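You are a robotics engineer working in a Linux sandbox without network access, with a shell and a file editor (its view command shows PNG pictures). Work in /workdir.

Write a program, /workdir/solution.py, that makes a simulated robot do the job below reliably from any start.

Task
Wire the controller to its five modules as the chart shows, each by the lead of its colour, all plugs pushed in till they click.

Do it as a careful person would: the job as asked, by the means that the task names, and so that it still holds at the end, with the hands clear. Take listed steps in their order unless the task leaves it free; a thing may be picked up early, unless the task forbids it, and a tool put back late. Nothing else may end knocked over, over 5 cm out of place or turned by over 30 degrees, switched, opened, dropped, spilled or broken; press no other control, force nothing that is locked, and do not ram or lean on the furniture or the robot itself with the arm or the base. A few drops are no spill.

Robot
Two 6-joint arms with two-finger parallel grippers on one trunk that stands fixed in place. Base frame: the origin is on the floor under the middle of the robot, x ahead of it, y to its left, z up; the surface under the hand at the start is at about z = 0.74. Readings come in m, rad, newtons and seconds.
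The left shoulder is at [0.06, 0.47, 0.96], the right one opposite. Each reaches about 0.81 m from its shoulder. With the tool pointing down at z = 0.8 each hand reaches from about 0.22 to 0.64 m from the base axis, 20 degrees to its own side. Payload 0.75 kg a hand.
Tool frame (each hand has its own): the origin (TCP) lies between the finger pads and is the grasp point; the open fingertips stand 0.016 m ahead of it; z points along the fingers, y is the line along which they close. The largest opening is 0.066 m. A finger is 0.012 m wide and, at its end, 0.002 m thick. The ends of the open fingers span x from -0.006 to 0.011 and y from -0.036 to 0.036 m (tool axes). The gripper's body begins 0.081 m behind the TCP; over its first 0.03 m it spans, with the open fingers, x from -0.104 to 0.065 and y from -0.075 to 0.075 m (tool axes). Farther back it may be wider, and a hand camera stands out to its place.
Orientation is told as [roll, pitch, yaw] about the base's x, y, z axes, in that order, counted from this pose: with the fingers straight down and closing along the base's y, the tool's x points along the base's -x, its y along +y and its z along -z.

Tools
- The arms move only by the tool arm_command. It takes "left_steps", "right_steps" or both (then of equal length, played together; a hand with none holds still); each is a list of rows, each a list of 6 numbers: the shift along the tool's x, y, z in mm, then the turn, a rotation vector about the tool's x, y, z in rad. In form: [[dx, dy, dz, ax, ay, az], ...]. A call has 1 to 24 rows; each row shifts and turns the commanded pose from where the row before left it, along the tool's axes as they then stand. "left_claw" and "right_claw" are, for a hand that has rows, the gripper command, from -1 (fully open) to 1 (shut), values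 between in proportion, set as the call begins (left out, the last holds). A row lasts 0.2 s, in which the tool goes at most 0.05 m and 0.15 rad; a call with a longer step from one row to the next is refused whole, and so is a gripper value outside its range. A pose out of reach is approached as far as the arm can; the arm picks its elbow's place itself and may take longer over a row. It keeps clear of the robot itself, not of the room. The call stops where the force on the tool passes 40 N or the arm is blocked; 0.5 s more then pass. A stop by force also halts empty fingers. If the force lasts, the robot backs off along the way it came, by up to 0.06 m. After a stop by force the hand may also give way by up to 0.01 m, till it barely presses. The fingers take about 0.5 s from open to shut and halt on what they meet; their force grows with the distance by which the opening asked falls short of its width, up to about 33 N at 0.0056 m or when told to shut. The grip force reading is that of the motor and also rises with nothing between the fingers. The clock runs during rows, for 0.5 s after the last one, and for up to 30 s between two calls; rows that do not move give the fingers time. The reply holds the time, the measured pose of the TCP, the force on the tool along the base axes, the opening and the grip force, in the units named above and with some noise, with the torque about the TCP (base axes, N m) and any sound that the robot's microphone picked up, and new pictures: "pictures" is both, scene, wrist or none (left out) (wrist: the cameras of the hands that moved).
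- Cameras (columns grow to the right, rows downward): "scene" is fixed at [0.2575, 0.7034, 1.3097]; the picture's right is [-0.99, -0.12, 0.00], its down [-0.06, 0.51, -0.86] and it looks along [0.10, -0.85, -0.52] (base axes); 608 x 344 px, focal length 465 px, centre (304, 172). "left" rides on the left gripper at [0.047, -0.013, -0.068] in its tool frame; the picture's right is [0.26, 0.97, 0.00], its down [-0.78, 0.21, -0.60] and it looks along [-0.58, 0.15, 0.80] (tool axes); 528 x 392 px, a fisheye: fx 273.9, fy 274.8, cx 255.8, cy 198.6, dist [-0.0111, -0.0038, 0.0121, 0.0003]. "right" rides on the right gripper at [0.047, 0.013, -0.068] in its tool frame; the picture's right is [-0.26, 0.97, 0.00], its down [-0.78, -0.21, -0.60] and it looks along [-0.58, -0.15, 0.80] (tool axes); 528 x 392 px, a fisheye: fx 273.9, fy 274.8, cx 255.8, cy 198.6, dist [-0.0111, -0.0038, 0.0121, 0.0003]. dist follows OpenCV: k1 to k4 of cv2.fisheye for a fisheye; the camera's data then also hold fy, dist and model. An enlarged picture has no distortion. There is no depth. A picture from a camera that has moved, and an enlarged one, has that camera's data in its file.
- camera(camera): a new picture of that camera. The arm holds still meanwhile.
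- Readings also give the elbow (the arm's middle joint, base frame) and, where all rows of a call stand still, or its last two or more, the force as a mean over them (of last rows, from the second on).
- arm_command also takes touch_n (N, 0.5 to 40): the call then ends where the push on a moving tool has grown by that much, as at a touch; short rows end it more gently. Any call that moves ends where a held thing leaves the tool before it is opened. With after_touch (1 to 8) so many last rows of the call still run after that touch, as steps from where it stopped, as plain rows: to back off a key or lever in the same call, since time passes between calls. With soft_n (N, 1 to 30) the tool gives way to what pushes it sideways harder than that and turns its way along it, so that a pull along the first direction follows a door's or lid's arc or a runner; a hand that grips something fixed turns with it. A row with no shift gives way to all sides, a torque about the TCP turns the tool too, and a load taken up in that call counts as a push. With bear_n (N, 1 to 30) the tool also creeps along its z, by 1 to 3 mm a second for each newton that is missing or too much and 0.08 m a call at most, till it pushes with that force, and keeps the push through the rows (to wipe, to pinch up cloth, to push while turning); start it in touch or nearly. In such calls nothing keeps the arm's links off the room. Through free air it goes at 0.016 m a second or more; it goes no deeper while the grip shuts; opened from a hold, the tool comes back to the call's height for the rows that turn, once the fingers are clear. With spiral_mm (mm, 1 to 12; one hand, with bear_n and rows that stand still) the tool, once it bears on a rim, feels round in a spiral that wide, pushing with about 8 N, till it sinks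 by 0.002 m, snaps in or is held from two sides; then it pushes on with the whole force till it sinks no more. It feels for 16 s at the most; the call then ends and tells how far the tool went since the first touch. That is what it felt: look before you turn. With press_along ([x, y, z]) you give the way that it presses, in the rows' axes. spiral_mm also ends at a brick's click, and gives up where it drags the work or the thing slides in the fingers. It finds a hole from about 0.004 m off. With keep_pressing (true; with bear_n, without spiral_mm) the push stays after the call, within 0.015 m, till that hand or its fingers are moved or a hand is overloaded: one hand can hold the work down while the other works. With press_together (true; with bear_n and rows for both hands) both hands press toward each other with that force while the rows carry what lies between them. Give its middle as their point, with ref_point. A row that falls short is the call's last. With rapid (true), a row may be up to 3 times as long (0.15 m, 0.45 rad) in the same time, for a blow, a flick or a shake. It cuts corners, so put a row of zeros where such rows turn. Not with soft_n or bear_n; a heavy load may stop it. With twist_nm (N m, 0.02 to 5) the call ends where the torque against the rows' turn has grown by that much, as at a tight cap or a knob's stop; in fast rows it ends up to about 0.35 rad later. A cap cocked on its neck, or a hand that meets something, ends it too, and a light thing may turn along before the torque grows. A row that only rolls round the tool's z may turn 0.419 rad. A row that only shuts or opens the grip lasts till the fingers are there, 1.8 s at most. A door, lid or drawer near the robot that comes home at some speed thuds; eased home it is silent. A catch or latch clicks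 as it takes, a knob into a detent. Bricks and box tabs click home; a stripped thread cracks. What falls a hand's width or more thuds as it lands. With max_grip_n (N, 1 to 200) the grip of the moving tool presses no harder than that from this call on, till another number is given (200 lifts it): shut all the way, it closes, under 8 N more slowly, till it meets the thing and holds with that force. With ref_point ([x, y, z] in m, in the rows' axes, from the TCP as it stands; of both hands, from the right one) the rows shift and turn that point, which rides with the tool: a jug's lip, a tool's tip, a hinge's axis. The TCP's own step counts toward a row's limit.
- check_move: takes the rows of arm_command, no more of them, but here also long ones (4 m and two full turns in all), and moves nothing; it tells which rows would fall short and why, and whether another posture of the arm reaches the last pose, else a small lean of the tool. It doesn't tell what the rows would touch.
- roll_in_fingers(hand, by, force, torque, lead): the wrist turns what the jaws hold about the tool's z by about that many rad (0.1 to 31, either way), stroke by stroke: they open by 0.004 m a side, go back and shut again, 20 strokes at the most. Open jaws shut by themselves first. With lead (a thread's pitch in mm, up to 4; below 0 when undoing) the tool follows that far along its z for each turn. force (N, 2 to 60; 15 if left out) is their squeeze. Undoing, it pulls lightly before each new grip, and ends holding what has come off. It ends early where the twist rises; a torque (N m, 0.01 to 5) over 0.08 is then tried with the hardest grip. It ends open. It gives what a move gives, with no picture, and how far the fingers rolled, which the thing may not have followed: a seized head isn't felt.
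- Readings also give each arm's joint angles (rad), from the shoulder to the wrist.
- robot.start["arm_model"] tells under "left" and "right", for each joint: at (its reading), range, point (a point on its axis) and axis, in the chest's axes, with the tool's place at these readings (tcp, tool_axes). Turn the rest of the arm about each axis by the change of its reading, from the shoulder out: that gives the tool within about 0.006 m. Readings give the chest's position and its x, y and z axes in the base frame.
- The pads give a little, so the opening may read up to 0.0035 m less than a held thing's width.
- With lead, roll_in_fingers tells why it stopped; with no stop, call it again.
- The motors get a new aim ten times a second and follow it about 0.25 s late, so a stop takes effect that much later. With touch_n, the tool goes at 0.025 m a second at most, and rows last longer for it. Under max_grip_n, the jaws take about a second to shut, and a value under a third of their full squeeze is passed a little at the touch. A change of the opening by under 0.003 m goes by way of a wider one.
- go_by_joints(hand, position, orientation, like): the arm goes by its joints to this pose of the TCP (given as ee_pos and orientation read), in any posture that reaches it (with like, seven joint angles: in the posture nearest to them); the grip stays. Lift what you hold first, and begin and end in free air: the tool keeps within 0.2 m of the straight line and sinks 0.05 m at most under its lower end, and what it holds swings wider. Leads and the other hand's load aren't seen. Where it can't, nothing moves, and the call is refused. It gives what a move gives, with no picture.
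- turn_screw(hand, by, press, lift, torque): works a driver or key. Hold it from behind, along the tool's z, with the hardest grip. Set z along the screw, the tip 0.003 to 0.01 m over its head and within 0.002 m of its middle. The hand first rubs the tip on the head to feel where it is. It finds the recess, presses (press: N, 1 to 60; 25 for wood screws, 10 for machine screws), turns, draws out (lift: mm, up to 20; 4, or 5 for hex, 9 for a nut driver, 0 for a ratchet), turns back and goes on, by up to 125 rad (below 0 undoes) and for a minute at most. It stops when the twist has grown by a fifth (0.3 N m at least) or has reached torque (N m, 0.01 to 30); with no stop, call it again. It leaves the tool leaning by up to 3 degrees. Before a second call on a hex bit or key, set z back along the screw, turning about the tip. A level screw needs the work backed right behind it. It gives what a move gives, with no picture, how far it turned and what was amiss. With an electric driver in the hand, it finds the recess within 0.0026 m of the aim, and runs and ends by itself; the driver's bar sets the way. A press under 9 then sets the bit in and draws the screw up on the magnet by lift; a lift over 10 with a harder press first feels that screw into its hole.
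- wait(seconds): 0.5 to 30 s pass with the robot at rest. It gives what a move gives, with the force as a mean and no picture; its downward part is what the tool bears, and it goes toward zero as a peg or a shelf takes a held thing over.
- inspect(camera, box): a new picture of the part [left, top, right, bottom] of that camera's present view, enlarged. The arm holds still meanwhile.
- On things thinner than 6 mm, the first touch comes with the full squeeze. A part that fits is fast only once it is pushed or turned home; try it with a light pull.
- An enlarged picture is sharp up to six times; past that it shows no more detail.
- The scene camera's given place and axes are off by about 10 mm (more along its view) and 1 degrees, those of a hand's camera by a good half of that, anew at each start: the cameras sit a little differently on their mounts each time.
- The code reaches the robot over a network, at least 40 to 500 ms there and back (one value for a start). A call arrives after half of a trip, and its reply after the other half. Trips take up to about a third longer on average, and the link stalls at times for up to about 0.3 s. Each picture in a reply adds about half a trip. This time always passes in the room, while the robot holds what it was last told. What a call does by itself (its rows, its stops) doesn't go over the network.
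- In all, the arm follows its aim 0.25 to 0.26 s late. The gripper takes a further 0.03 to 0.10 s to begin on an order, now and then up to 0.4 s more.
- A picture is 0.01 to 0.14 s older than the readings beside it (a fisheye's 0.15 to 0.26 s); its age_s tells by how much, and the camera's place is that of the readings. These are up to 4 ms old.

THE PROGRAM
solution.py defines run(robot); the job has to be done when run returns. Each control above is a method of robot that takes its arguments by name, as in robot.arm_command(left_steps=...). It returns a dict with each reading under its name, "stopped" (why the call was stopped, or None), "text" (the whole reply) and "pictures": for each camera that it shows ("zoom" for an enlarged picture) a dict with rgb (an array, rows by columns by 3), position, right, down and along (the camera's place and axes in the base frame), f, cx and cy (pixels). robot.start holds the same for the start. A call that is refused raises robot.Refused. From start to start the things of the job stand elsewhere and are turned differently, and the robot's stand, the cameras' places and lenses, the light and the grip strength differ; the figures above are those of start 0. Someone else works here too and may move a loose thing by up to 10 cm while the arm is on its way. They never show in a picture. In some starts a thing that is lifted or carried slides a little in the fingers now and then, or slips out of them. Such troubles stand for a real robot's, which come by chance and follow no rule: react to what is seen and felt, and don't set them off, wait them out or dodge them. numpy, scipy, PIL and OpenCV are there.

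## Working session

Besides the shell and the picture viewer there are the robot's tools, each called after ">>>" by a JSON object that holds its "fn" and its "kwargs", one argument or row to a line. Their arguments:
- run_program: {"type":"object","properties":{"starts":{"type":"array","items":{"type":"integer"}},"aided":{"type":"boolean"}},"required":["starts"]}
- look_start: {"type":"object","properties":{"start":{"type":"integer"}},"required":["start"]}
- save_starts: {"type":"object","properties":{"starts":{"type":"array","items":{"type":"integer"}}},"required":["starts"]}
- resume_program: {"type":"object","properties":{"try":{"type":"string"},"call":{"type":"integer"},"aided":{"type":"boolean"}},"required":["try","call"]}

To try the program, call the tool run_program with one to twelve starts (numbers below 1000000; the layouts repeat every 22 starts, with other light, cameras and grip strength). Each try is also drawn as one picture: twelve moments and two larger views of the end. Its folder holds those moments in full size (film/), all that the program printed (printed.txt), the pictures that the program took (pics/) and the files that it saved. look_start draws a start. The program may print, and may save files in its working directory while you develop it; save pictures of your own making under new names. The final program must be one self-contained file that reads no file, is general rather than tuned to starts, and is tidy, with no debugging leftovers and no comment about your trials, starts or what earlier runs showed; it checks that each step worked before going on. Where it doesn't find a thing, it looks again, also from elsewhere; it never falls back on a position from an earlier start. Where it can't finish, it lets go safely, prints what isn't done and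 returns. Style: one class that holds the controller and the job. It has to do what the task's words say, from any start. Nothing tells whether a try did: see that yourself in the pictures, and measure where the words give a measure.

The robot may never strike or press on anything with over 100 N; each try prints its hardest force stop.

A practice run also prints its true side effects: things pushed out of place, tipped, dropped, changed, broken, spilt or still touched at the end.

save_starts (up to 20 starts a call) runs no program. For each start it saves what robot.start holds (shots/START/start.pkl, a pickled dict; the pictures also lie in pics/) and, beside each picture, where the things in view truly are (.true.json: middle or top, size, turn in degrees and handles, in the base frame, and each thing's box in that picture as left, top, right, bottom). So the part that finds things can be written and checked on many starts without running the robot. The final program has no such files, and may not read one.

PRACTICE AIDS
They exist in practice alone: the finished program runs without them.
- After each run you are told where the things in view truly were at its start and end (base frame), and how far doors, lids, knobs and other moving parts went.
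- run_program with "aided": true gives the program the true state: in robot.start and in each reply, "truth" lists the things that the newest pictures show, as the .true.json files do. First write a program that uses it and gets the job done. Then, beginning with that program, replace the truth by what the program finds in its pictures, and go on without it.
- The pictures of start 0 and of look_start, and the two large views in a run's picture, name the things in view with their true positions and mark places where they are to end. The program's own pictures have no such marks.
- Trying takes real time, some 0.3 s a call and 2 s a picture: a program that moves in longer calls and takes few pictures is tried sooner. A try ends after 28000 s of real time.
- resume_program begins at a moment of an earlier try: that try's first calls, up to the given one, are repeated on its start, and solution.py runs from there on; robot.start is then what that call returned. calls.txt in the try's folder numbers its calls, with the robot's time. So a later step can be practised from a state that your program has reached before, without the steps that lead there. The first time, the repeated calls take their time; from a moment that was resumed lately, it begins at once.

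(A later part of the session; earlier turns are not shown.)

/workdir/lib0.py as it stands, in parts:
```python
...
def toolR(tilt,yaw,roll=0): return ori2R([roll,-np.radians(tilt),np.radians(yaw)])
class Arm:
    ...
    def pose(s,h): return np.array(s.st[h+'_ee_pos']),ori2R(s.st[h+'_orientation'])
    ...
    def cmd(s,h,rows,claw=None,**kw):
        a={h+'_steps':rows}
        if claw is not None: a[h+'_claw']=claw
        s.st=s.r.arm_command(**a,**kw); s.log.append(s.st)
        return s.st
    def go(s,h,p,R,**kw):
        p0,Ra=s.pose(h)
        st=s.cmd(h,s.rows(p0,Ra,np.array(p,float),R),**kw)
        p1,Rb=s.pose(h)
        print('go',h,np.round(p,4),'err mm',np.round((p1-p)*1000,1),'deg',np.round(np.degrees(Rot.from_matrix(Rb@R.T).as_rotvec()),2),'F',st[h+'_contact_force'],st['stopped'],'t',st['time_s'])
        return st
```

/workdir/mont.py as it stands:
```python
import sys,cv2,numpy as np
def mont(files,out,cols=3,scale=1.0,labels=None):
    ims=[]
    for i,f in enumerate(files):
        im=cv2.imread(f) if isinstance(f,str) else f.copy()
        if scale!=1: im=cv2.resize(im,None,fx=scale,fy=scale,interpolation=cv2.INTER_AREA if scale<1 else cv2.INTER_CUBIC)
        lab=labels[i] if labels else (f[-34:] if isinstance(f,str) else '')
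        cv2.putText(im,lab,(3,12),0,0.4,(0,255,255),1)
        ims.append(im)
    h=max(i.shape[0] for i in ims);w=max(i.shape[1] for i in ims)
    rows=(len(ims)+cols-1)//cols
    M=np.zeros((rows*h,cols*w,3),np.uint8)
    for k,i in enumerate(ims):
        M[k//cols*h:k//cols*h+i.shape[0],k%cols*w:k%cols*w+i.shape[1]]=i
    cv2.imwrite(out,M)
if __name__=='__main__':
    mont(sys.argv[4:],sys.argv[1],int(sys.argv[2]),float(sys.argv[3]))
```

View /workdir/tmp/m.png

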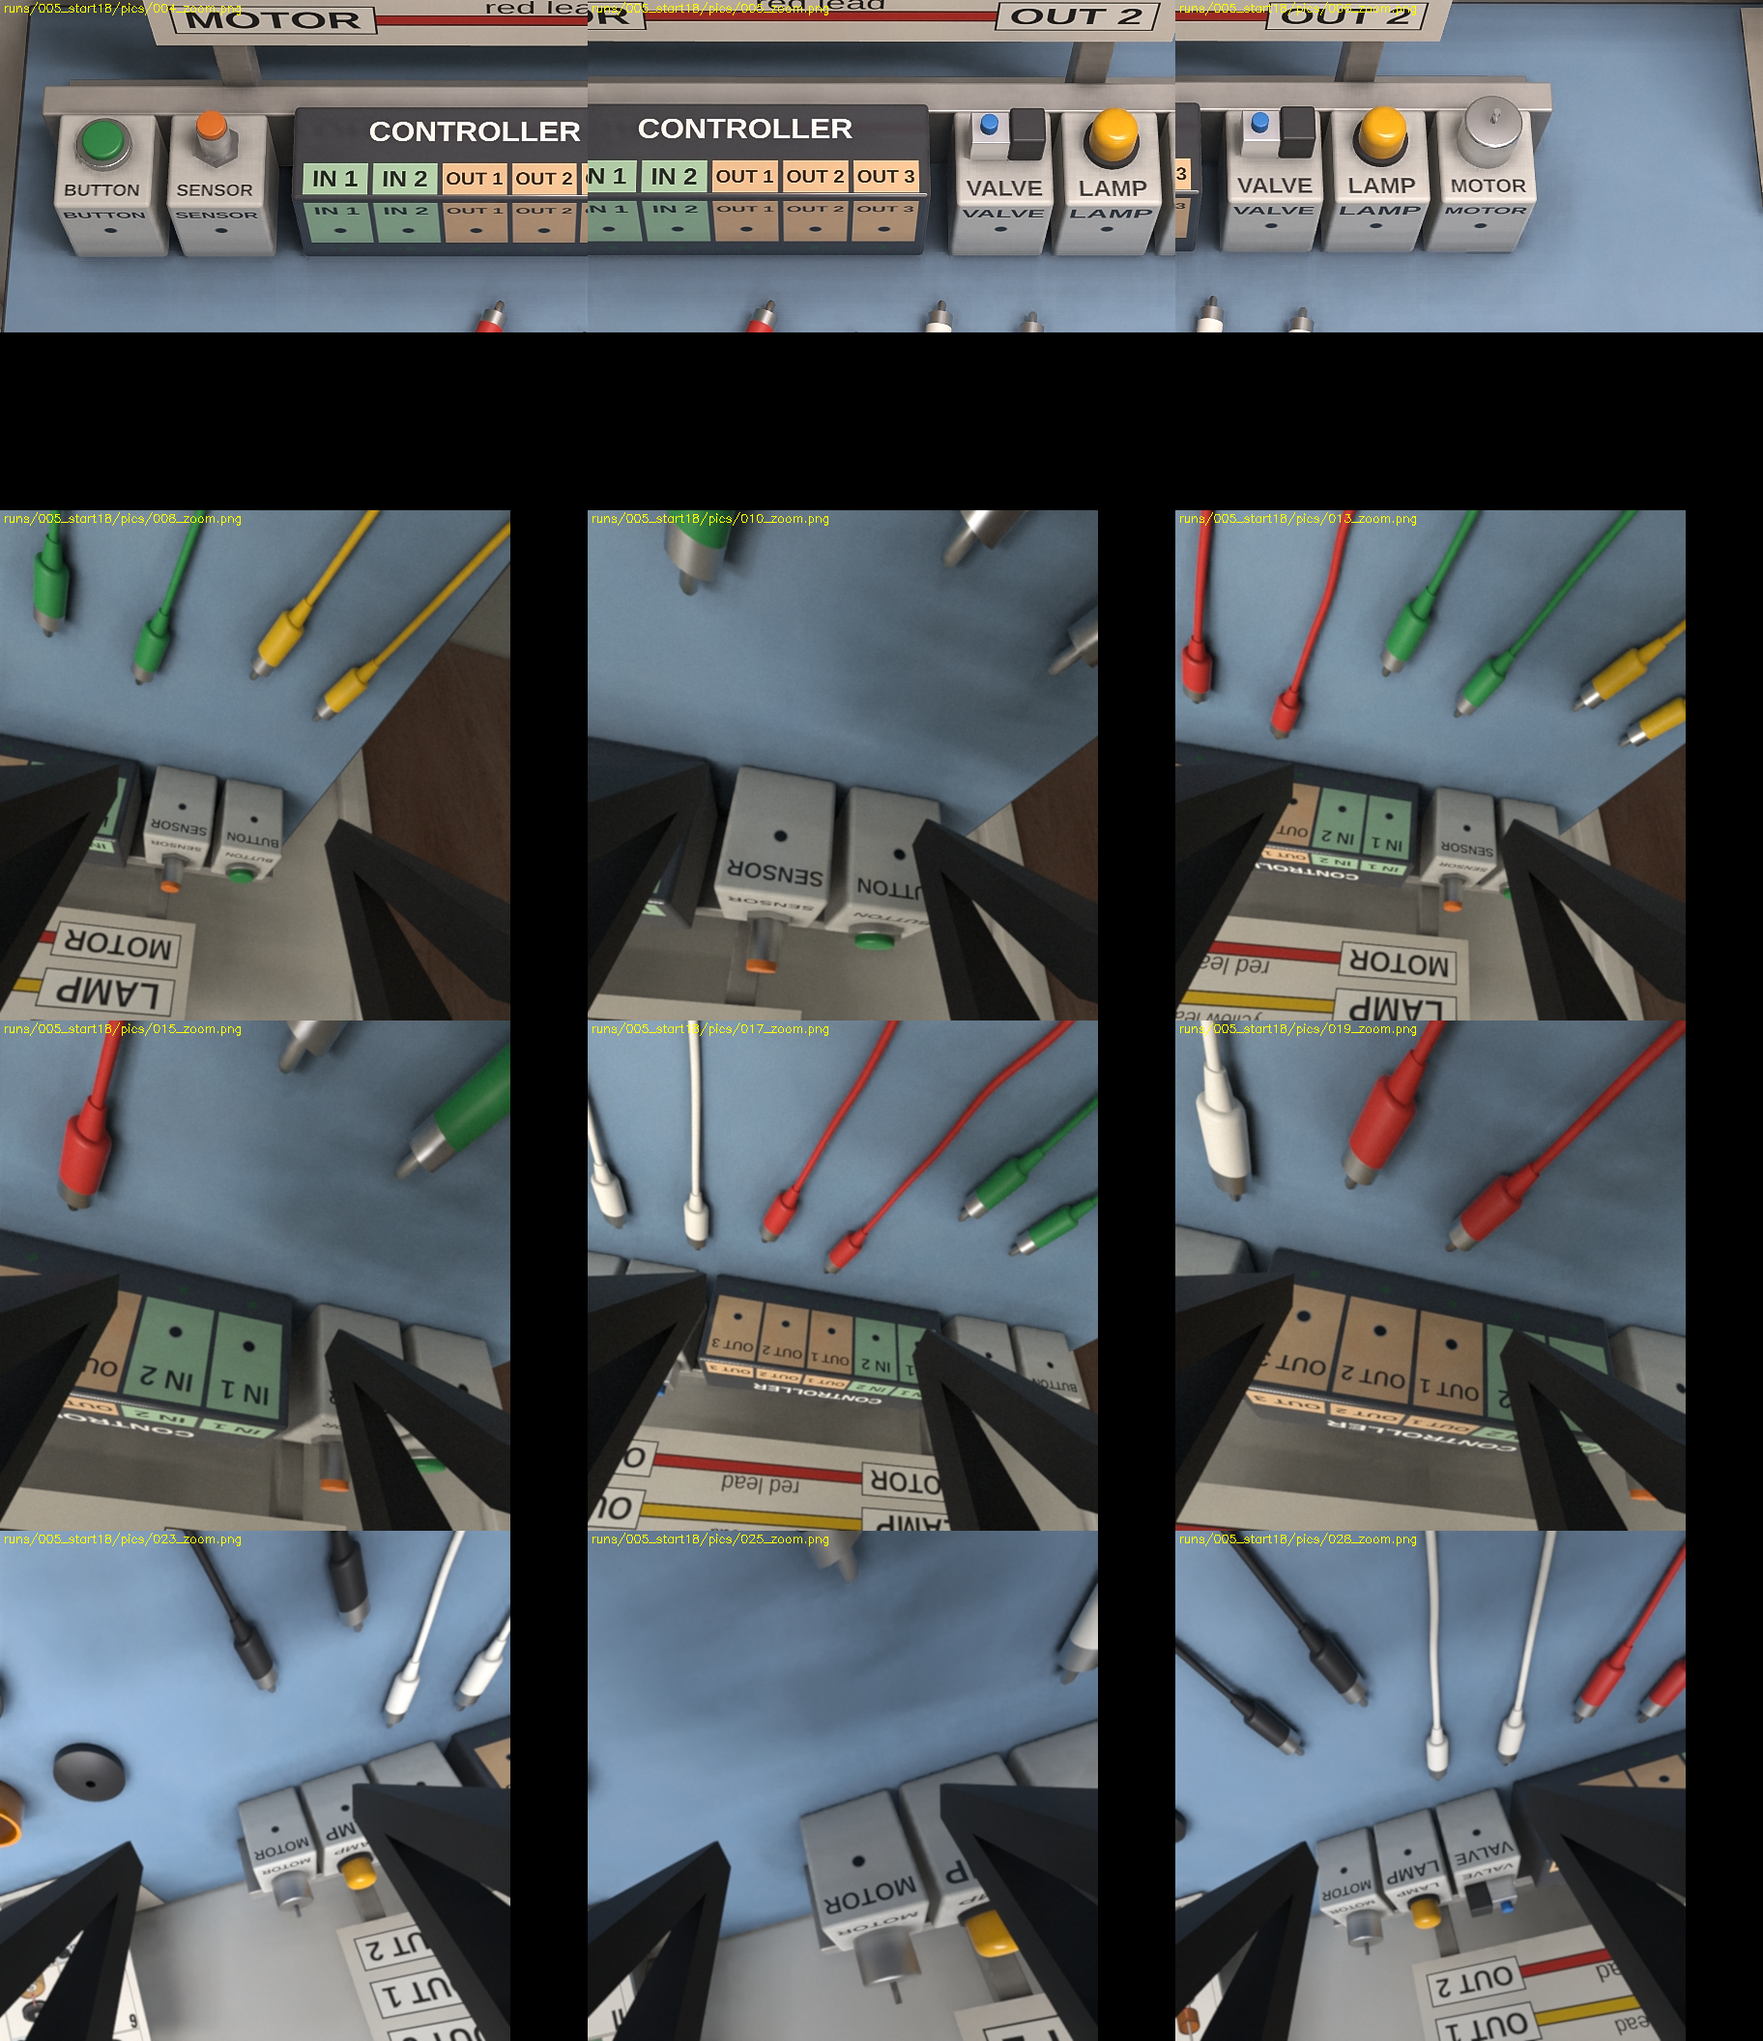

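```bash
cd /workdir; cat > vis0.py <<'E'
import json,cv2,numpy as np
def load(f):
    f=f.replace('.png','')
    p=json.load(open(f+'.json'))
    for k in ('position','right','down','along','dist'):
        if k in p:p[k]=np.array(p[k],float)
    p['rgb']=cv2.imread(f+'.png')[:,:,::-1].copy()
    return p
def proj(p,P):
    d=np.asarray(P,float)-p['position']
    x,y,z=d@p['right'],d@p['down'],d@p['along']
    if 'dist' in p:
        r=np.hypot(x,y)+1e-12;t=np.arctan2(r,z);k=p['dist'];t2=t*t
        s=t*(1+t2*(k[0]+t2*(k[1]+t2*(k[2]+t2*k[3]))))/r
        return np.stack([p['cx']+p['f']*x*s,p['cy']+p['fy']*y*s],-1)
    return np.stack([p['cx']+p['f']*x/z,p['cy']+p['f']*y/z],-1)
def ray(p,u,v):
    x=(u-p['cx'])/p['f'];y=(v-p['cy'])/p.get('fy',p['f'])
    if 'dist' in p:
        td=np.hypot(x,y);t=td;k=p['dist']
        for i in range(8):
            t2=t*t;t=td/(1+t2*(k[0]+t2*(k[1]+t2*(k[2]+t2*k[3]))))
        s=np.tan(t)/td;x*=s;y*=s
    d=p['along']+x*p['right']+y*p['down']
    return d/np.linalg.norm(d)
def hit(p,u,v,ax,val):
    d=ray(p,u,v);return p['position']+d*(val-p['position'][ax])/d[ax]
def rect(p,o,eu,ev,w,h):
    U,V=np.meshgrid(np.arange(w),np.arange(h))
    P=np.array(o)+U[...,None]*np.array(eu)+V[...,None]*np.array(ev)
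    uv=proj(p,P).astype(np.float32)
    return cv2.remap(p['rgb'],uv[...,0],uv[...,1],cv2.INTER_CUBIC)
E
python3 - <<'E'
from vis0 import *
np.set_printoptions(precision=4,suppress=True)
P='runs/005_start18/pics/'
s=608/596.3
a=load(P+'004_zoom');print({k:v for k,v in a.items() if k!='rgb'})
print(hit(a,120*s,260*s,2,0.74),hit(a,450*s,260*s,2,0.74))
c=load(P+'006_zoom')
print(hit(c,(1490-1192.6)*s,255*s,2,0.74))
for n in ('004','005','006'):
    cv2.imwrite(f'tmp/z{n}.png',cv2.resize(cv2.imread(P+n+'_zoom.png'),None,fx=3,fy=3,interpolation=cv2.INTER_CUBIC))
E
P=runs/005_start1/pics; python3 mont.py tmp/m.png 1 2 $(ls $P/*zoom.png | head -3)
```

```text
{'position': array([-0.0387,  0.0608,  2.0281]), 'right': array([ 0.0084, -1.    ,  0.    ]), 'down': array([-0.9399, -0.0079, -0.3414]), 'along': array([ 0.3413,  0.0029, -0.9399]), 'f': 2390.6, 'cx': 587.3, 'cy': 379.4, 'age_s': 0.089}
[0.4977 0.3366 0.74  ] [0.4994 0.1403 0.74  ]
[ 0.5018 -0.1496  0.74  ]
```

View /workdir/tmp/z004.png

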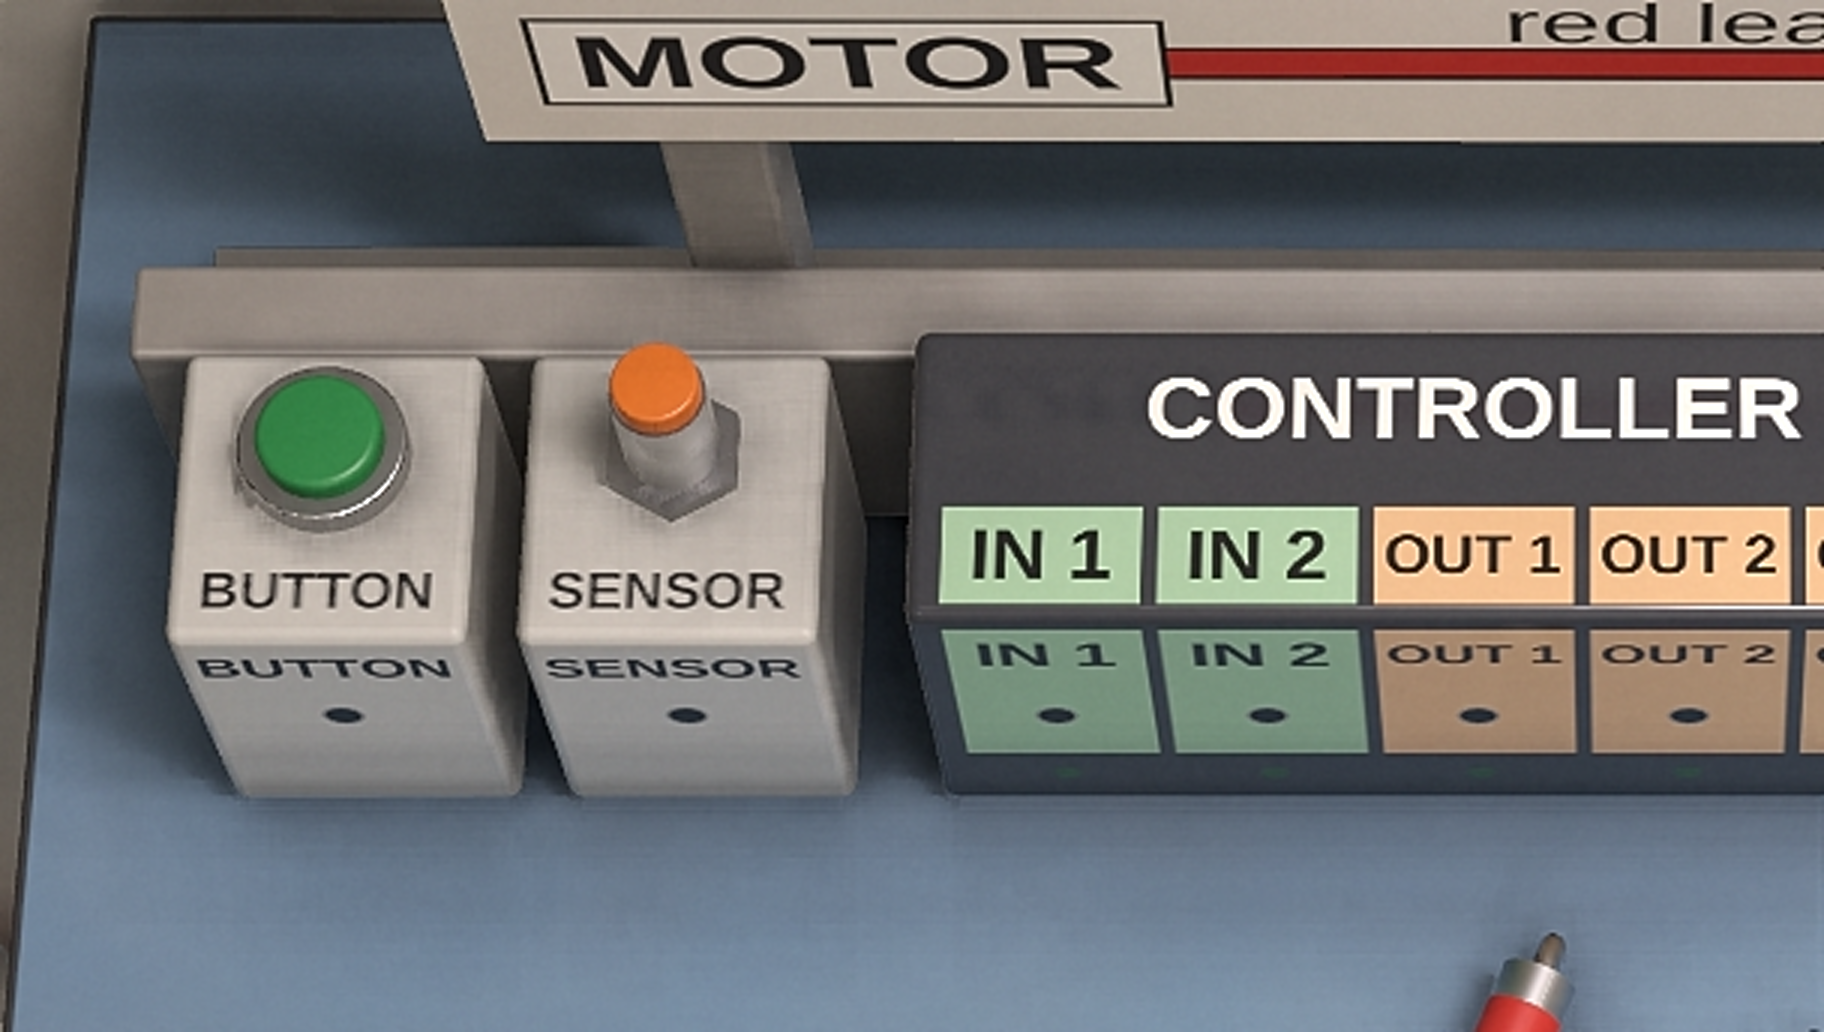

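```bash
cd /workdir; cat > t1.py <<'E'
from vis0 import *
import glob,pickle
from scipy.spatial.transform import Rotation as Rot
np.set_printoptions(precision=4,suppress=True)
def truth(s):
    th={}
    for f in glob.glob(f'/workdir/shots/{s}/pics/*.true.json'):
        for t in json.load(open(f))['things']:
            if 'plug' in t['name']: th[(t['name'],tuple(t['centre']))]=t['yaw']+90
    return th
for run,s in (('runs/005_start18',18),('runs/005_start1',1),('runs/004_start19',19)):
    fs=sorted(glob.glob(run+'/pics/*zoom.png'))[:3]
    ims=[]
    for f in fs:
        p=load(f)
        im=rect(p,[0.65,0.40,0.7475],[0,-0.0005,0],[-0.0005,0,0],1400,500)
        for (n,c),yaw in truth(s).items():
            d=np.array([np.cos(np.radians(yaw)),np.sin(np.radians(yaw)),0])
            q=[(int((0.40-P[1])/0.0005),int((0.65-P[0])/0.0005)) for P in (np.array(c)-0.025*d,np.array(c)+0.025*d)]
            cv2.line(im,q[0],q[1],(255,0,255),1)
        ims.append(im)
    cv2.imwrite(f'tmp/r{s}.png',np.max(ims,0)[:,:,::-1])
import mont
mont.mont([f'tmp/r{s}.png' for s in (18,1,19)],'tmp/m.png',1)
E
python3 t1.py
```

```text
(no output)
```

View /workdir/tmp/m.png

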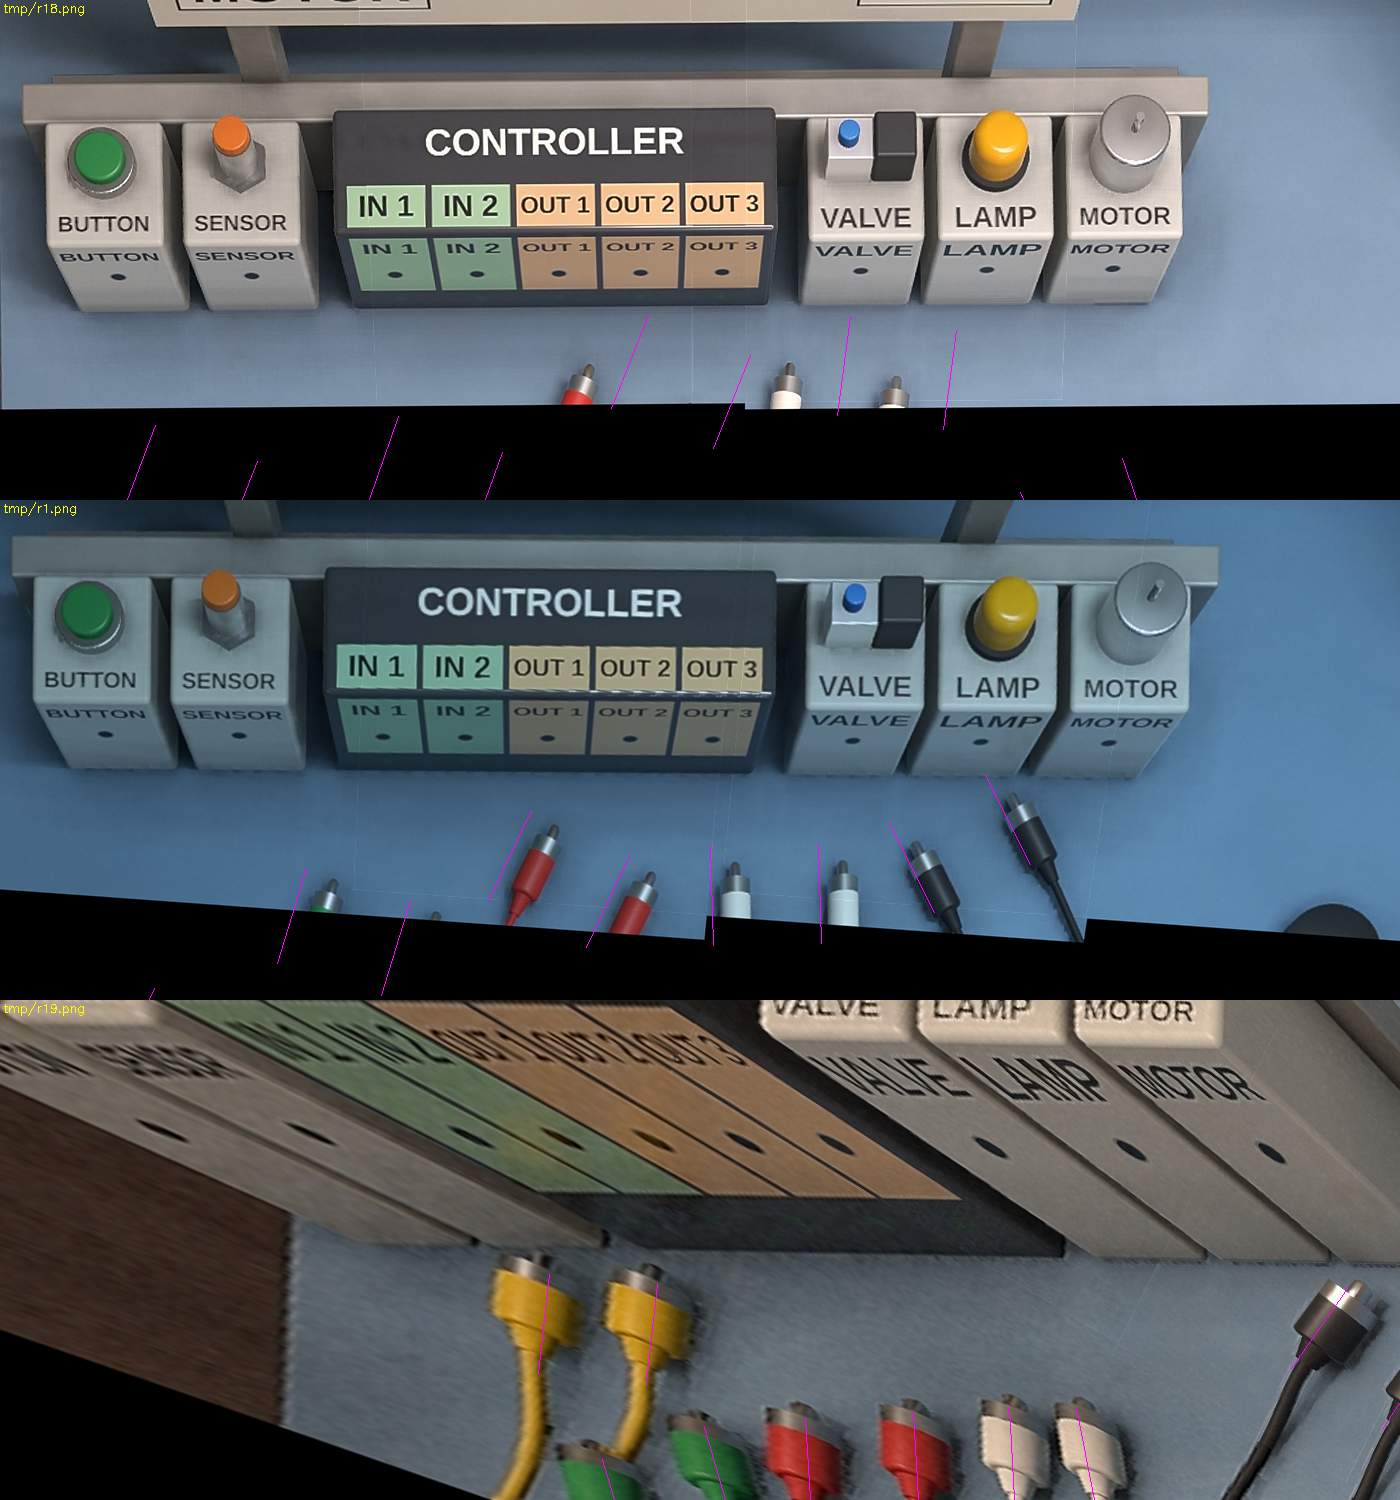

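```bash
cd /workdir; cat lib0.py > solution.py; cat >> solution.py <<'E'
def run(robot):
    a=Arm(robot)
    a.go('right',[0.30,-0.40,1.05],toolR(0,0))
    h='left'
    a.go(h,[0.33,0.15,0.90],toolR(0,0),pictures='wrist')
    for claw in (-1,0,0.55,1):
        a.cmd(h,[[0]*6],claw=claw,pictures='wrist')
        robot.inspect(camera=h,box=[120,50,400,330])
    a.cmd(h,[[0]*6],claw=-1)
    robot.inspect(camera=h,box=[110,90,200,180])
    robot.inspect(camera=h,box=[310,130,400,220])
    a.go(h,[0.46,0.10,0.82],toolR(25,0))
    R=toolR(25,0)
    seq=[]
    for ax in (2,1,0):
        for sgn in (-1,1,-1):
            for i in range(7):
                d=np.zeros(3);d[ax]=sgn*2.0;seq.append(d)
    cum=np.zeros(3);p0=a.pose(h)[0]
    for d in seq:
        a.cmd(h,[[*map(float,R.T@d),0,0,0]]);cum+=d
        print(cum,np.round((a.pose(h)[0]-p0)*1000,1),a.st[h+'_orientation'],a.st[h+'_joint angles'],a.st[h+'_contact_force'])
    for i in range(3):
        a.st=robot.wait(seconds=2)
        print(cum,np.round((a.pose(h)[0]-p0)*1000,1),a.st[h+'_orientation'],a.st[h+'_joint angles'],a.st[h+'_mean force'])
E
```

```text
(no output)
```

>>> {"fn": "run_program", "kwargs": {
  "starts": [18]
}}

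```text
start 18: the program ran to its end; ended at 71 s after 80 calls; force stops 0; side effects: none; picture: runs/006_start18/film.png
truly, at the start (base frame, m): green lead middle [0.303, 0.22, 0.743]; green plug middle [0.418, 0.209, 0.747], turned -109.0 degrees; green plug middle [0.4, 0.157, 0.747], turned -109.0 degrees; white lead middle [0.353, -0.033, 0.743]; white plug middle [0.467, -0.022, 0.747], turned -98.0 degrees; white plug middle [0.46, -0.075, 0.747], turned -98.0 degrees; black lead middle [0.282, -0.177, 0.743]; black plug middle [0.38, -0.118, 0.747], turned -72.0 degrees; black plug middle [0.397, -0.169, 0.747], turned -72.0 degrees; yellow lead middle [0.3, 0.345, 0.743]; yellow plug middle [0.414, 0.331, 0.747], turned -110.0 degrees; yellow plug middle [0.396, 0.28, 0.747], turned -110.0 degrees; red lead middle [0.355, 0.101, 0.743]; red plug middle [0.469, 0.085, 0.747], turned -112.0 degrees; red plug middle [0.449, 0.034, 0.747], turned -112.0 degrees; top cover middle [0.433, -0.305, 0.747], turned -90.0 degrees
truly, at the end (base frame, m): green lead middle [0.303, 0.22, 0.743]; green plug middle [0.418, 0.209, 0.747], turned -109.0 degrees; green plug middle [0.4, 0.157, 0.747], turned -109.0 degrees; white lead middle [0.353, -0.033, 0.743]; white plug middle [0.467, -0.022, 0.747], turned -98.0 degrees; white plug middle [0.46, -0.075, 0.747], turned -98.0 degrees; black lead middle [0.282, -0.177, 0.743]; black plug middle [0.38, -0.118, 0.747], turned -72.0 degrees; black plug middle [0.397, -0.169, 0.747], turned -72.0 degrees; yellow lead middle [0.3, 0.345, 0.743]; yellow plug middle [0.414, 0.331, 0.747], turned -110.0 degrees; yellow plug middle [0.396, 0.28, 0.747], turned -110.0 degrees; red lead middle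 [0.355, 0.101, 0.743]; red plug middle [0.469, 0.085, 0.747], turned -112.0 degrees; red plug middle [0.449, 0.034, 0.747], turned -112.0 degrees; lamp core middle [0.343, -0.405, 0.752], turned -90.0 degrees
.017, -0.422, 0.0] [0.89, 0.721, 0.0, 1.433, -0.483, 0.785, 1.203] [4.0, -3.3, -1.5]
[-12. -14. -14.] [ -6.4 -11.4 -22.4] [0.019, -0.422, -0.002] [0.894, 0.721, 0.0, 1.438, -0.487, 0.784, 1.211] [4.1, -4.7, -1.5]
[-14. -14. -14.] [ -8.  -10.9 -23.9] [0.021, -0.42, -0.002] [0.895, 0.721, 0.0, 1.445, -0.489, 0.782, 1.215] [4.5, -4.9, -2.3]
[-12. -14. -14.] [ -8.1 -10.9 -23.9] [0.021, -0.42, -0.002] [0.895, 0.721, 0.0, 1.445, -0.489, 0.782, 1.215] [2.0, -2.0, -1.2]
[-10. -14. -14.] [ -8.  -11.1 -23.6] [0.021, -0.42, -0.002] [0.895, 0.721, 0.0, 1.445, -0.489, 0.782, 1.215] [-1.5, 1.9, -1.3]
[ -8. -14. -14.] [ -7.5 -12.5 -22.2] [0.018, -0.422, -0.002] [0.895, 0.721, 0.0, 1.44, -0.485, 0.784, 1.211] [-2.4, 2.0, -1.6]
[ -6. -14. -14.] [ -6.1 -14.5 -19.9] [0.012, -0.424, -0.002] [0.895, 0.721, 0.0, 1.431, -0.483, 0.784, 1.206] [-3.7, 2.9, -0.3]
[ -4. -14. -14.] [ -3.2 -14.1 -17.9] [0.011, -0.426, 0.0] [0.892, 0.721, 0.0, 1.424, -0.48, 0.789, 1.199] [-3.2, 3.3, 0.0]
[ -2. -14. -14.] [ -0.9 -15.4 -15.5] [0.007, -0.429, 0.002] [0.888, 0.721, 0.0, 1.415, -0.478, 0.791, 1.194] [-3.8, 5.0, 0.1]
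[  0. -14. -14.] [  1.6 -15.7 -14.2] [0.004, -0.431, 0.002] [0.885, 0.723, 0.0, 1.407, -0.475, 0.792, 1.189] [-4.4, 5.0, 1.6]
[ -2. -14. -14.] [  2.1 -15.4 -14.2] [0.004, -0.431, 0.002] [0.885, 0.723, 0.0, 1.407, -0.475, 0.792, 1.187] [-1.9, 3.0, 1.7]
[ -4. -14. -14.] [  2.1 -15.4 -14.3] [0.005, -0.431, 0.002] [0.885, 0.723, 0.0, 1.407, -0.475, 0.792, 1.187] [0.5, -1.0, 1.2]
[ -6. -14. -14.] [  0.4 -13.  -17. ] [0.011, -0.427, 0.003] [0.885, 0.723, 0.0, 1.417, -0.478, 0.791, 1.192] [1.5, -2.4, 0.9]
[ -8. -14. -14.] [ -1.5 -11.6 -19.3] [0.014, -0.424, 0.002] [0.887, 0.723, 0.0, 1.424, -0.48, 0.787, 1.197] [3.5, -3.4, -0.4]
[-10. -14. -14.] [ -4.1 -11.  -21.9] [0.018, -0.422, 0.0] [0.89, 0.723, 0.0, 1.435, -0.485, 0.784, 1.204] [4.0, -3.3, -2.2]
[-12. -14. -14.] [ -6.1 -10.7 -23.1] [0.021, -0.421, -0.002] [0.892, 0.723, 0.0, 1.44, -0.485, 0.784, 1.208] [4.6, -5.3, -1.5]
[-14. -14. -14.] [ -7.7 -11.3 -23.6] [0.021, -0.421, -0.002] [0.895, 0.723, 0.0, 1.442, -0.487, 0.784, 1.213] [4.3, -4.6, -2.8]
[-14. -14. -14.] [ -7.9 -11.4 -23.3] [0.021, -0.421, -0.002] [0.895, 0.721, 0.0, 1.443, -0.487, 0.784, 1.213] [4.57, -4.76, -2.24]
[-14. -14. -14.] [ -8.1 -11.4 -23.1] [0.021, -0.421, -0.004] [0.897, 0.721, 0.0, 1.443, -0.489, 0.784, 1.213] [3.82, -4.28, -2.26]
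[-14. -14. -14.] [ -8.5 -11.4 -23. ] [0.021, -0.421, -0.004] [0.897, 0.719, 0.0, 1.445, -0.489, 0.784, 1.213] [4.35, -4.69, -2.11]
```

```bash
cd /workdir; cat runs/006_start18/printed.txt | head -52; P=runs/006_start18/pics; python3 mont.py tmp/m.png 3 1 $(ls $P/*zoom.png | head -12)
```

```text
go right [ 0.3  -0.4   1.05] err mm [1.2 1.9 0.4] deg [0.69 0.12 0.11] F [3.8, 0.9, 1.0] None t 2.3
go left [0.33 0.15 0.9 ] err mm [-0.8 -2.   3.2] deg [-0.4  -0.11 -0.11] F [0.6, -1.5, 1.7] None t 3.8
go left [0.46 0.1  0.82] err mm [-3.5  1.6 -0.7] deg [ 0.58  0.7  -0.31] F [-3.1, 3.9, 1.4] None t 12.0
[ 0.  0. -2.] [ 0.5 -0.6 -1.3] [0.007, -0.426, -0.007] [0.866, 0.663, 0.0, 1.468, -0.464, 0.784, 1.154] [-4.1, 3.4, 1.9]
[ 0.  0. -4.] [ 0.9 -0.6 -3.1] [0.007, -0.426, -0.007] [0.866, 0.667, 0.0, 1.468, -0.466, 0.78, 1.157] [-3.6, 3.6, 1.7]
[ 0.  0. -6.] [ 1.  -0.9 -5.3] [0.007, -0.424, -0.007] [0.866, 0.672, 0.0, 1.468, -0.468, 0.777, 1.159] [-3.9, 3.5, 1.5]
[ 0.  0. -8.] [ 1.2 -1.  -7.5] [0.007, -0.426, -0.007] [0.866, 0.677, 0.0, 1.468, -0.469, 0.773, 1.162] [-3.0, 4.9, 2.0]
[  0.   0. -10.] [ 1.3 -1.  -9.7] [0.007, -0.424, -0.007] [0.866, 0.682, 0.0, 1.466, -0.471, 0.77, 1.164] [-4.0, 3.2, 1.2]
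[  0.   0. -12.] [  1.6  -1.1 -11.1] [0.007, -0.424, -0.007] [0.866, 0.684, 0.0, 1.466, -0.473, 0.766, 1.166] [-3.7, 3.9, 1.9]
[  0.   0. -14.] [  1.9  -1.4 -12.7] [0.005, -0.426, -0.005] [0.866, 0.688, 0.0, 1.466, -0.475, 0.763, 1.171] [-2.4, 4.0, 1.1]
[  0.   0. -12.] [  1.9  -1.3 -12.7] [0.005, -0.426, -0.005] [0.864, 0.689, 0.0, 1.466, -0.475, 0.763, 1.171] [-2.8, 3.2, 0.8]
[  0.   0. -10.] [  1.5  -0.7 -12.9] [0.009, -0.424, -0.003] [0.864, 0.689, 0.0, 1.466, -0.475, 0.766, 1.171] [-2.7, 2.0, -0.3]
[ 0.  0. -8.] [  1.2  -0.2 -13.1] [0.012, -0.423, -0.002] [0.864, 0.689, 0.0, 1.466, -0.473, 0.771, 1.171] [-0.8, 0.9, -0.2]
[ 0.  0. -6.] [  0.8   0.3 -13.2] [0.014, -0.419, -0.002] [0.864, 0.688, 0.0, 1.464, -0.471, 0.775, 1.169] [-1.1, 1.0, -0.7]
[ 0.  0. -4.] [  0.6   1.1 -13.2] [0.016, -0.417, -0.002] [0.864, 0.688, 0.0, 1.464, -0.469, 0.778, 1.169] [-0.6, 0.7, -1.5]
[ 0.  0. -2.] [  0.5   1.3 -13.1] [0.018, -0.417, -0.002] [0.864, 0.688, 0.0, 1.464, -0.469, 0.78, 1.168] [-0.4, -0.8, -1.8]
[0. 0. 0.] [  0.1   1.4 -12.9] [0.019, -0.414, -0.003] [0.864, 0.688, 0.0, 1.464, -0.468, 0.784, 1.164] [-0.6, -1.3, -3.3]
[ 0.  0. -2.] [  0.2   1.3 -12.7] [0.019, -0.414, -0.002] [0.864, 0.688, 0.0, 1.464, -0.468, 0.784, 1.164] [1.0, -1.0, -2.6]
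[ 0.  0. -4.] [  0.5   1.  -12.3] [0.017, -0.415, -0.002] [0.864, 0.688, 0.0, 1.464, -0.468, 0.78, 1.164] [0.7, 0.0, -1.4]
[ 0.  0. -6.] [  1.2   0.1 -12.1] [0.012, -0.419, -0.003] [0.864, 0.688, 0.0, 1.464, -0.469, 0.775, 1.166] [0.5, 0.3, -0.1]
[ 0.  0. -8.] [  1.6  -0.2 -12. ] [0.012, -0.421, -0.005] [0.864, 0.688, 0.0, 1.464, -0.471, 0.773, 1.166] [-0.6, 1.1, 0.1]
[  0.   0. -10.] [  2.5  -1.4 -11.6] [0.005, -0.426, -0.002] [0.864, 0.688, 0.0, 1.464, -0.475, 0.764, 1.171] [0.7, -0.3, 1.1]
[  0.   0. -12.] [  2.7  -1.8 -11.5] [0.002, -0.428, -0.002] [0.864, 0.688, 0.0, 1.464, -0.475, 0.763, 1.171] [0.3, -1.7, 2.6]
[  0.   0. -14.] [  3.   -2.  -11.8] [0.002, -0.429, -0.003] [0.864, 0.688, 0.0, 1.464, -0.476, 0.759, 1.171] [-1.6, 1.8, 1.9]
[  0.  -2. -14.] [  2.6  -1.7 -13.8] [0.003, -0.428, -0.004] [0.864, 0.693, 0.0, 1.464, -0.476, 0.759, 1.171] [-4.1, 4.8, 2.0]
[  0.  -4. -14.] [  3.4  -2.1 -14.4] [0.005, -0.426, -0.002] [0.864, 0.696, 0.0, 1.457, -0.476, 0.763, 1.173] [-3.9, 4.8, 1.4]
[  0.  -6. -14.] [  4.1  -2.4 -13.9] [0.007, -0.428, -0.002] [0.864, 0.698, 0.0, 1.452, -0.476, 0.768, 1.173] [-4.3, 5.5, 1.3]
[  0.  -8. -14.] [  5.7  -4.  -13.6] [0.007, -0.428, 0.003] [0.864, 0.705, 0.0, 1.438, -0.475, 0.775, 1.173] [-3.6, 5.6, 1.2]
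[  0. -10. -14.] [  5.9  -6.2 -15.1] [0.008, -0.428, 0.002] [0.866, 0.712, 0.0, 1.428, -0.473, 0.78, 1.173] [-4.5, 5.3, 1.5]
[  0. -12. -14.] [  6.   -7.9 -14.9] [0.007, -0.428, 0.003] [0.867, 0.717, 0.0, 1.419, -0.473, 0.784, 1.173] [-4.6, 5.8, 0.5]
[  0. -14. -14.] [  6.1 -10.5 -13.9] [0.007, -0.428, 0.003] [0.871, 0.721, 0.0, 1.408, -0.469, 0.791, 1.173] [-4.8, 3.7, 1.6]
[  0. -12. -14.] [  6.5 -11.3 -13.6] [0.003, -0.429, 0.004] [0.873, 0.721, 0.0, 1.408, -0.469, 0.789, 1.173] [0.2, -0.4, 1.0]
[  0. -10. -14.] [  5.5 -10.6 -15.1] [0.003, -0.428, 0.002] [0.873, 0.721, 0.0, 1.414, -0.469, 0.784, 1.173] [1.6, -2.7, -0.3]
[  0.  -8. -14.] [  3.6  -8.4 -18.4] [0.01, -0.422, -0.002] [0.873, 0.721, 0.0, 1.424, -0.471, 0.78, 1.173] [2.3, -3.0, 0.0]
[  0.  -6. -14.] [  2.6  -7.  -20.3] [0.014, -0.421, -0.005] [0.871, 0.721, 0.0, 1.431, -0.473, 0.777, 1.173] [3.8, -3.8, -0.3]
[  0.  -4. -14.] [  0.8  -5.4 -23.4] [0.017, -0.417, -0.01] [0.871, 0.721, 0.0, 1.442, -0.475, 0.77, 1.173] [3.2, -4.7, -2.6]
[  0.  -2. -14.] [  0.6  -3.1 -25.1] [0.019, -0.414, -0.01] [0.869, 0.721, 0.0, 1.45, -0.475, 0.766, 1.173] [4.2, -6.2, -3.3]
[  0.   0. -14.] [  1.3  -1.4 -25.2] [0.019, -0.414, -0.009] [0.866, 0.719, 0.0, 1.454, -0.475, 0.763, 1.173] [4.4, -6.0, -3.5]
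[  0.  -2. -14.] [  1.3  -1.3 -25.1] [0.019, -0.414, -0.009] [0.866, 0.719, 0.0, 1.454, -0.475, 0.763, 1.173] [1.7, -3.8, -1.7]
[  0.  -4. -14.] [  1.4  -1.2 -24.4] [0.021, -0.414, -0.007] [0.866, 0.717, 0.0, 1.45, -0.475, 0.768, 1.173] [-0.6, 0.2, -2.6]
[  0.  -6. -14.] [  2.7  -2.1 -22. ] [0.019, -0.417, -0.005] [0.866, 0.717, 0.0, 1.443, -0.475, 0.773, 1.173] [-1.3, 1.6, -1.3]
[  0.  -8. -14.] [  4.4  -3.8 -19.6] [0.016, -0.422, -0.002] [0.866, 0.717, 0.0, 1.435, -0.475, 0.777, 1.173] [-2.9, 2.4, -0.6]
[  0. -10. -14.] [  5.3  -7.1 -16.2] [0.012, -0.426, 0.0] [0.869, 0.717, 0.0, 1.422, -0.475, 0.784, 1.175] [-3.5, 5.4, 0.4]
[  0. -12. -14.] [  4.6  -8.8 -15.1] [0.01, -0.428, 0.002] [0.873, 0.717, 0.0, 1.419, -0.475, 0.787, 1.178] [-3.5, 5.7, 0.9]
[  0. -14. -14.] [  5.6 -10.6 -14.7] [0.009, -0.43, 0.001] [0.874, 0.721, 0.0, 1.41, -0.475, 0.791, 1.178] [-4.4, 4.5, 1.2]
[ -2. -14. -14.] [  4.8 -11.5 -14.7] [0.007, -0.43, 0.003] [0.876, 0.721, 0.0, 1.41, -0.475, 0.791, 1.182] [-1.2, 2.4, 0.9]
[ -4. -14. -14.] [  2.8 -12.2 -15.8] [0.007, -0.43, 0.005] [0.88, 0.723, 0.0, 1.414, -0.478, 0.789, 1.189] [2.6, -2.2, 0.4]
[ -6. -14. -14.] [  0.1 -11.1 -18.4] [0.012, -0.426, 0.003] [0.883, 0.723, 0.0, 1.422, -0.48, 0.787, 1.194] [3.6, -3.0, 0.4]
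[ -8. -14. -14.] [ -1.8 -12.1 -19. ] [0.014, -0.426, 0.002] [0.887, 0.723, 0.0, 1.426, -0.482, 0.787, 1.199] [3.7, -2.1, 0.3]
[-10. -14. -14.] [ -4.  -11.4 -20.9] [0.017, -0.422, 0.0] [0.89, 0.721, 0.0, 1.433, -0.483, 0.785, 1.203] [4.0, -3.3, -1.5]
[-12. -14. -14.] [ -6.4 -11.4 -22.4] [0.019, -0.422, -0.002] [0.894, 0.721, 0.0, 1.438, -0.487, 0.784, 1.211] [4.1, -4.7, -1.5]
[-14. -14. -14.] [ -8.  -10.9 -23.9] [0.021, -0.42, -0.002] [0.895, 0.721, 0.0, 1.445, -0.489, 0.782, 1.215] [4.5, -4.9, -2.3]
```

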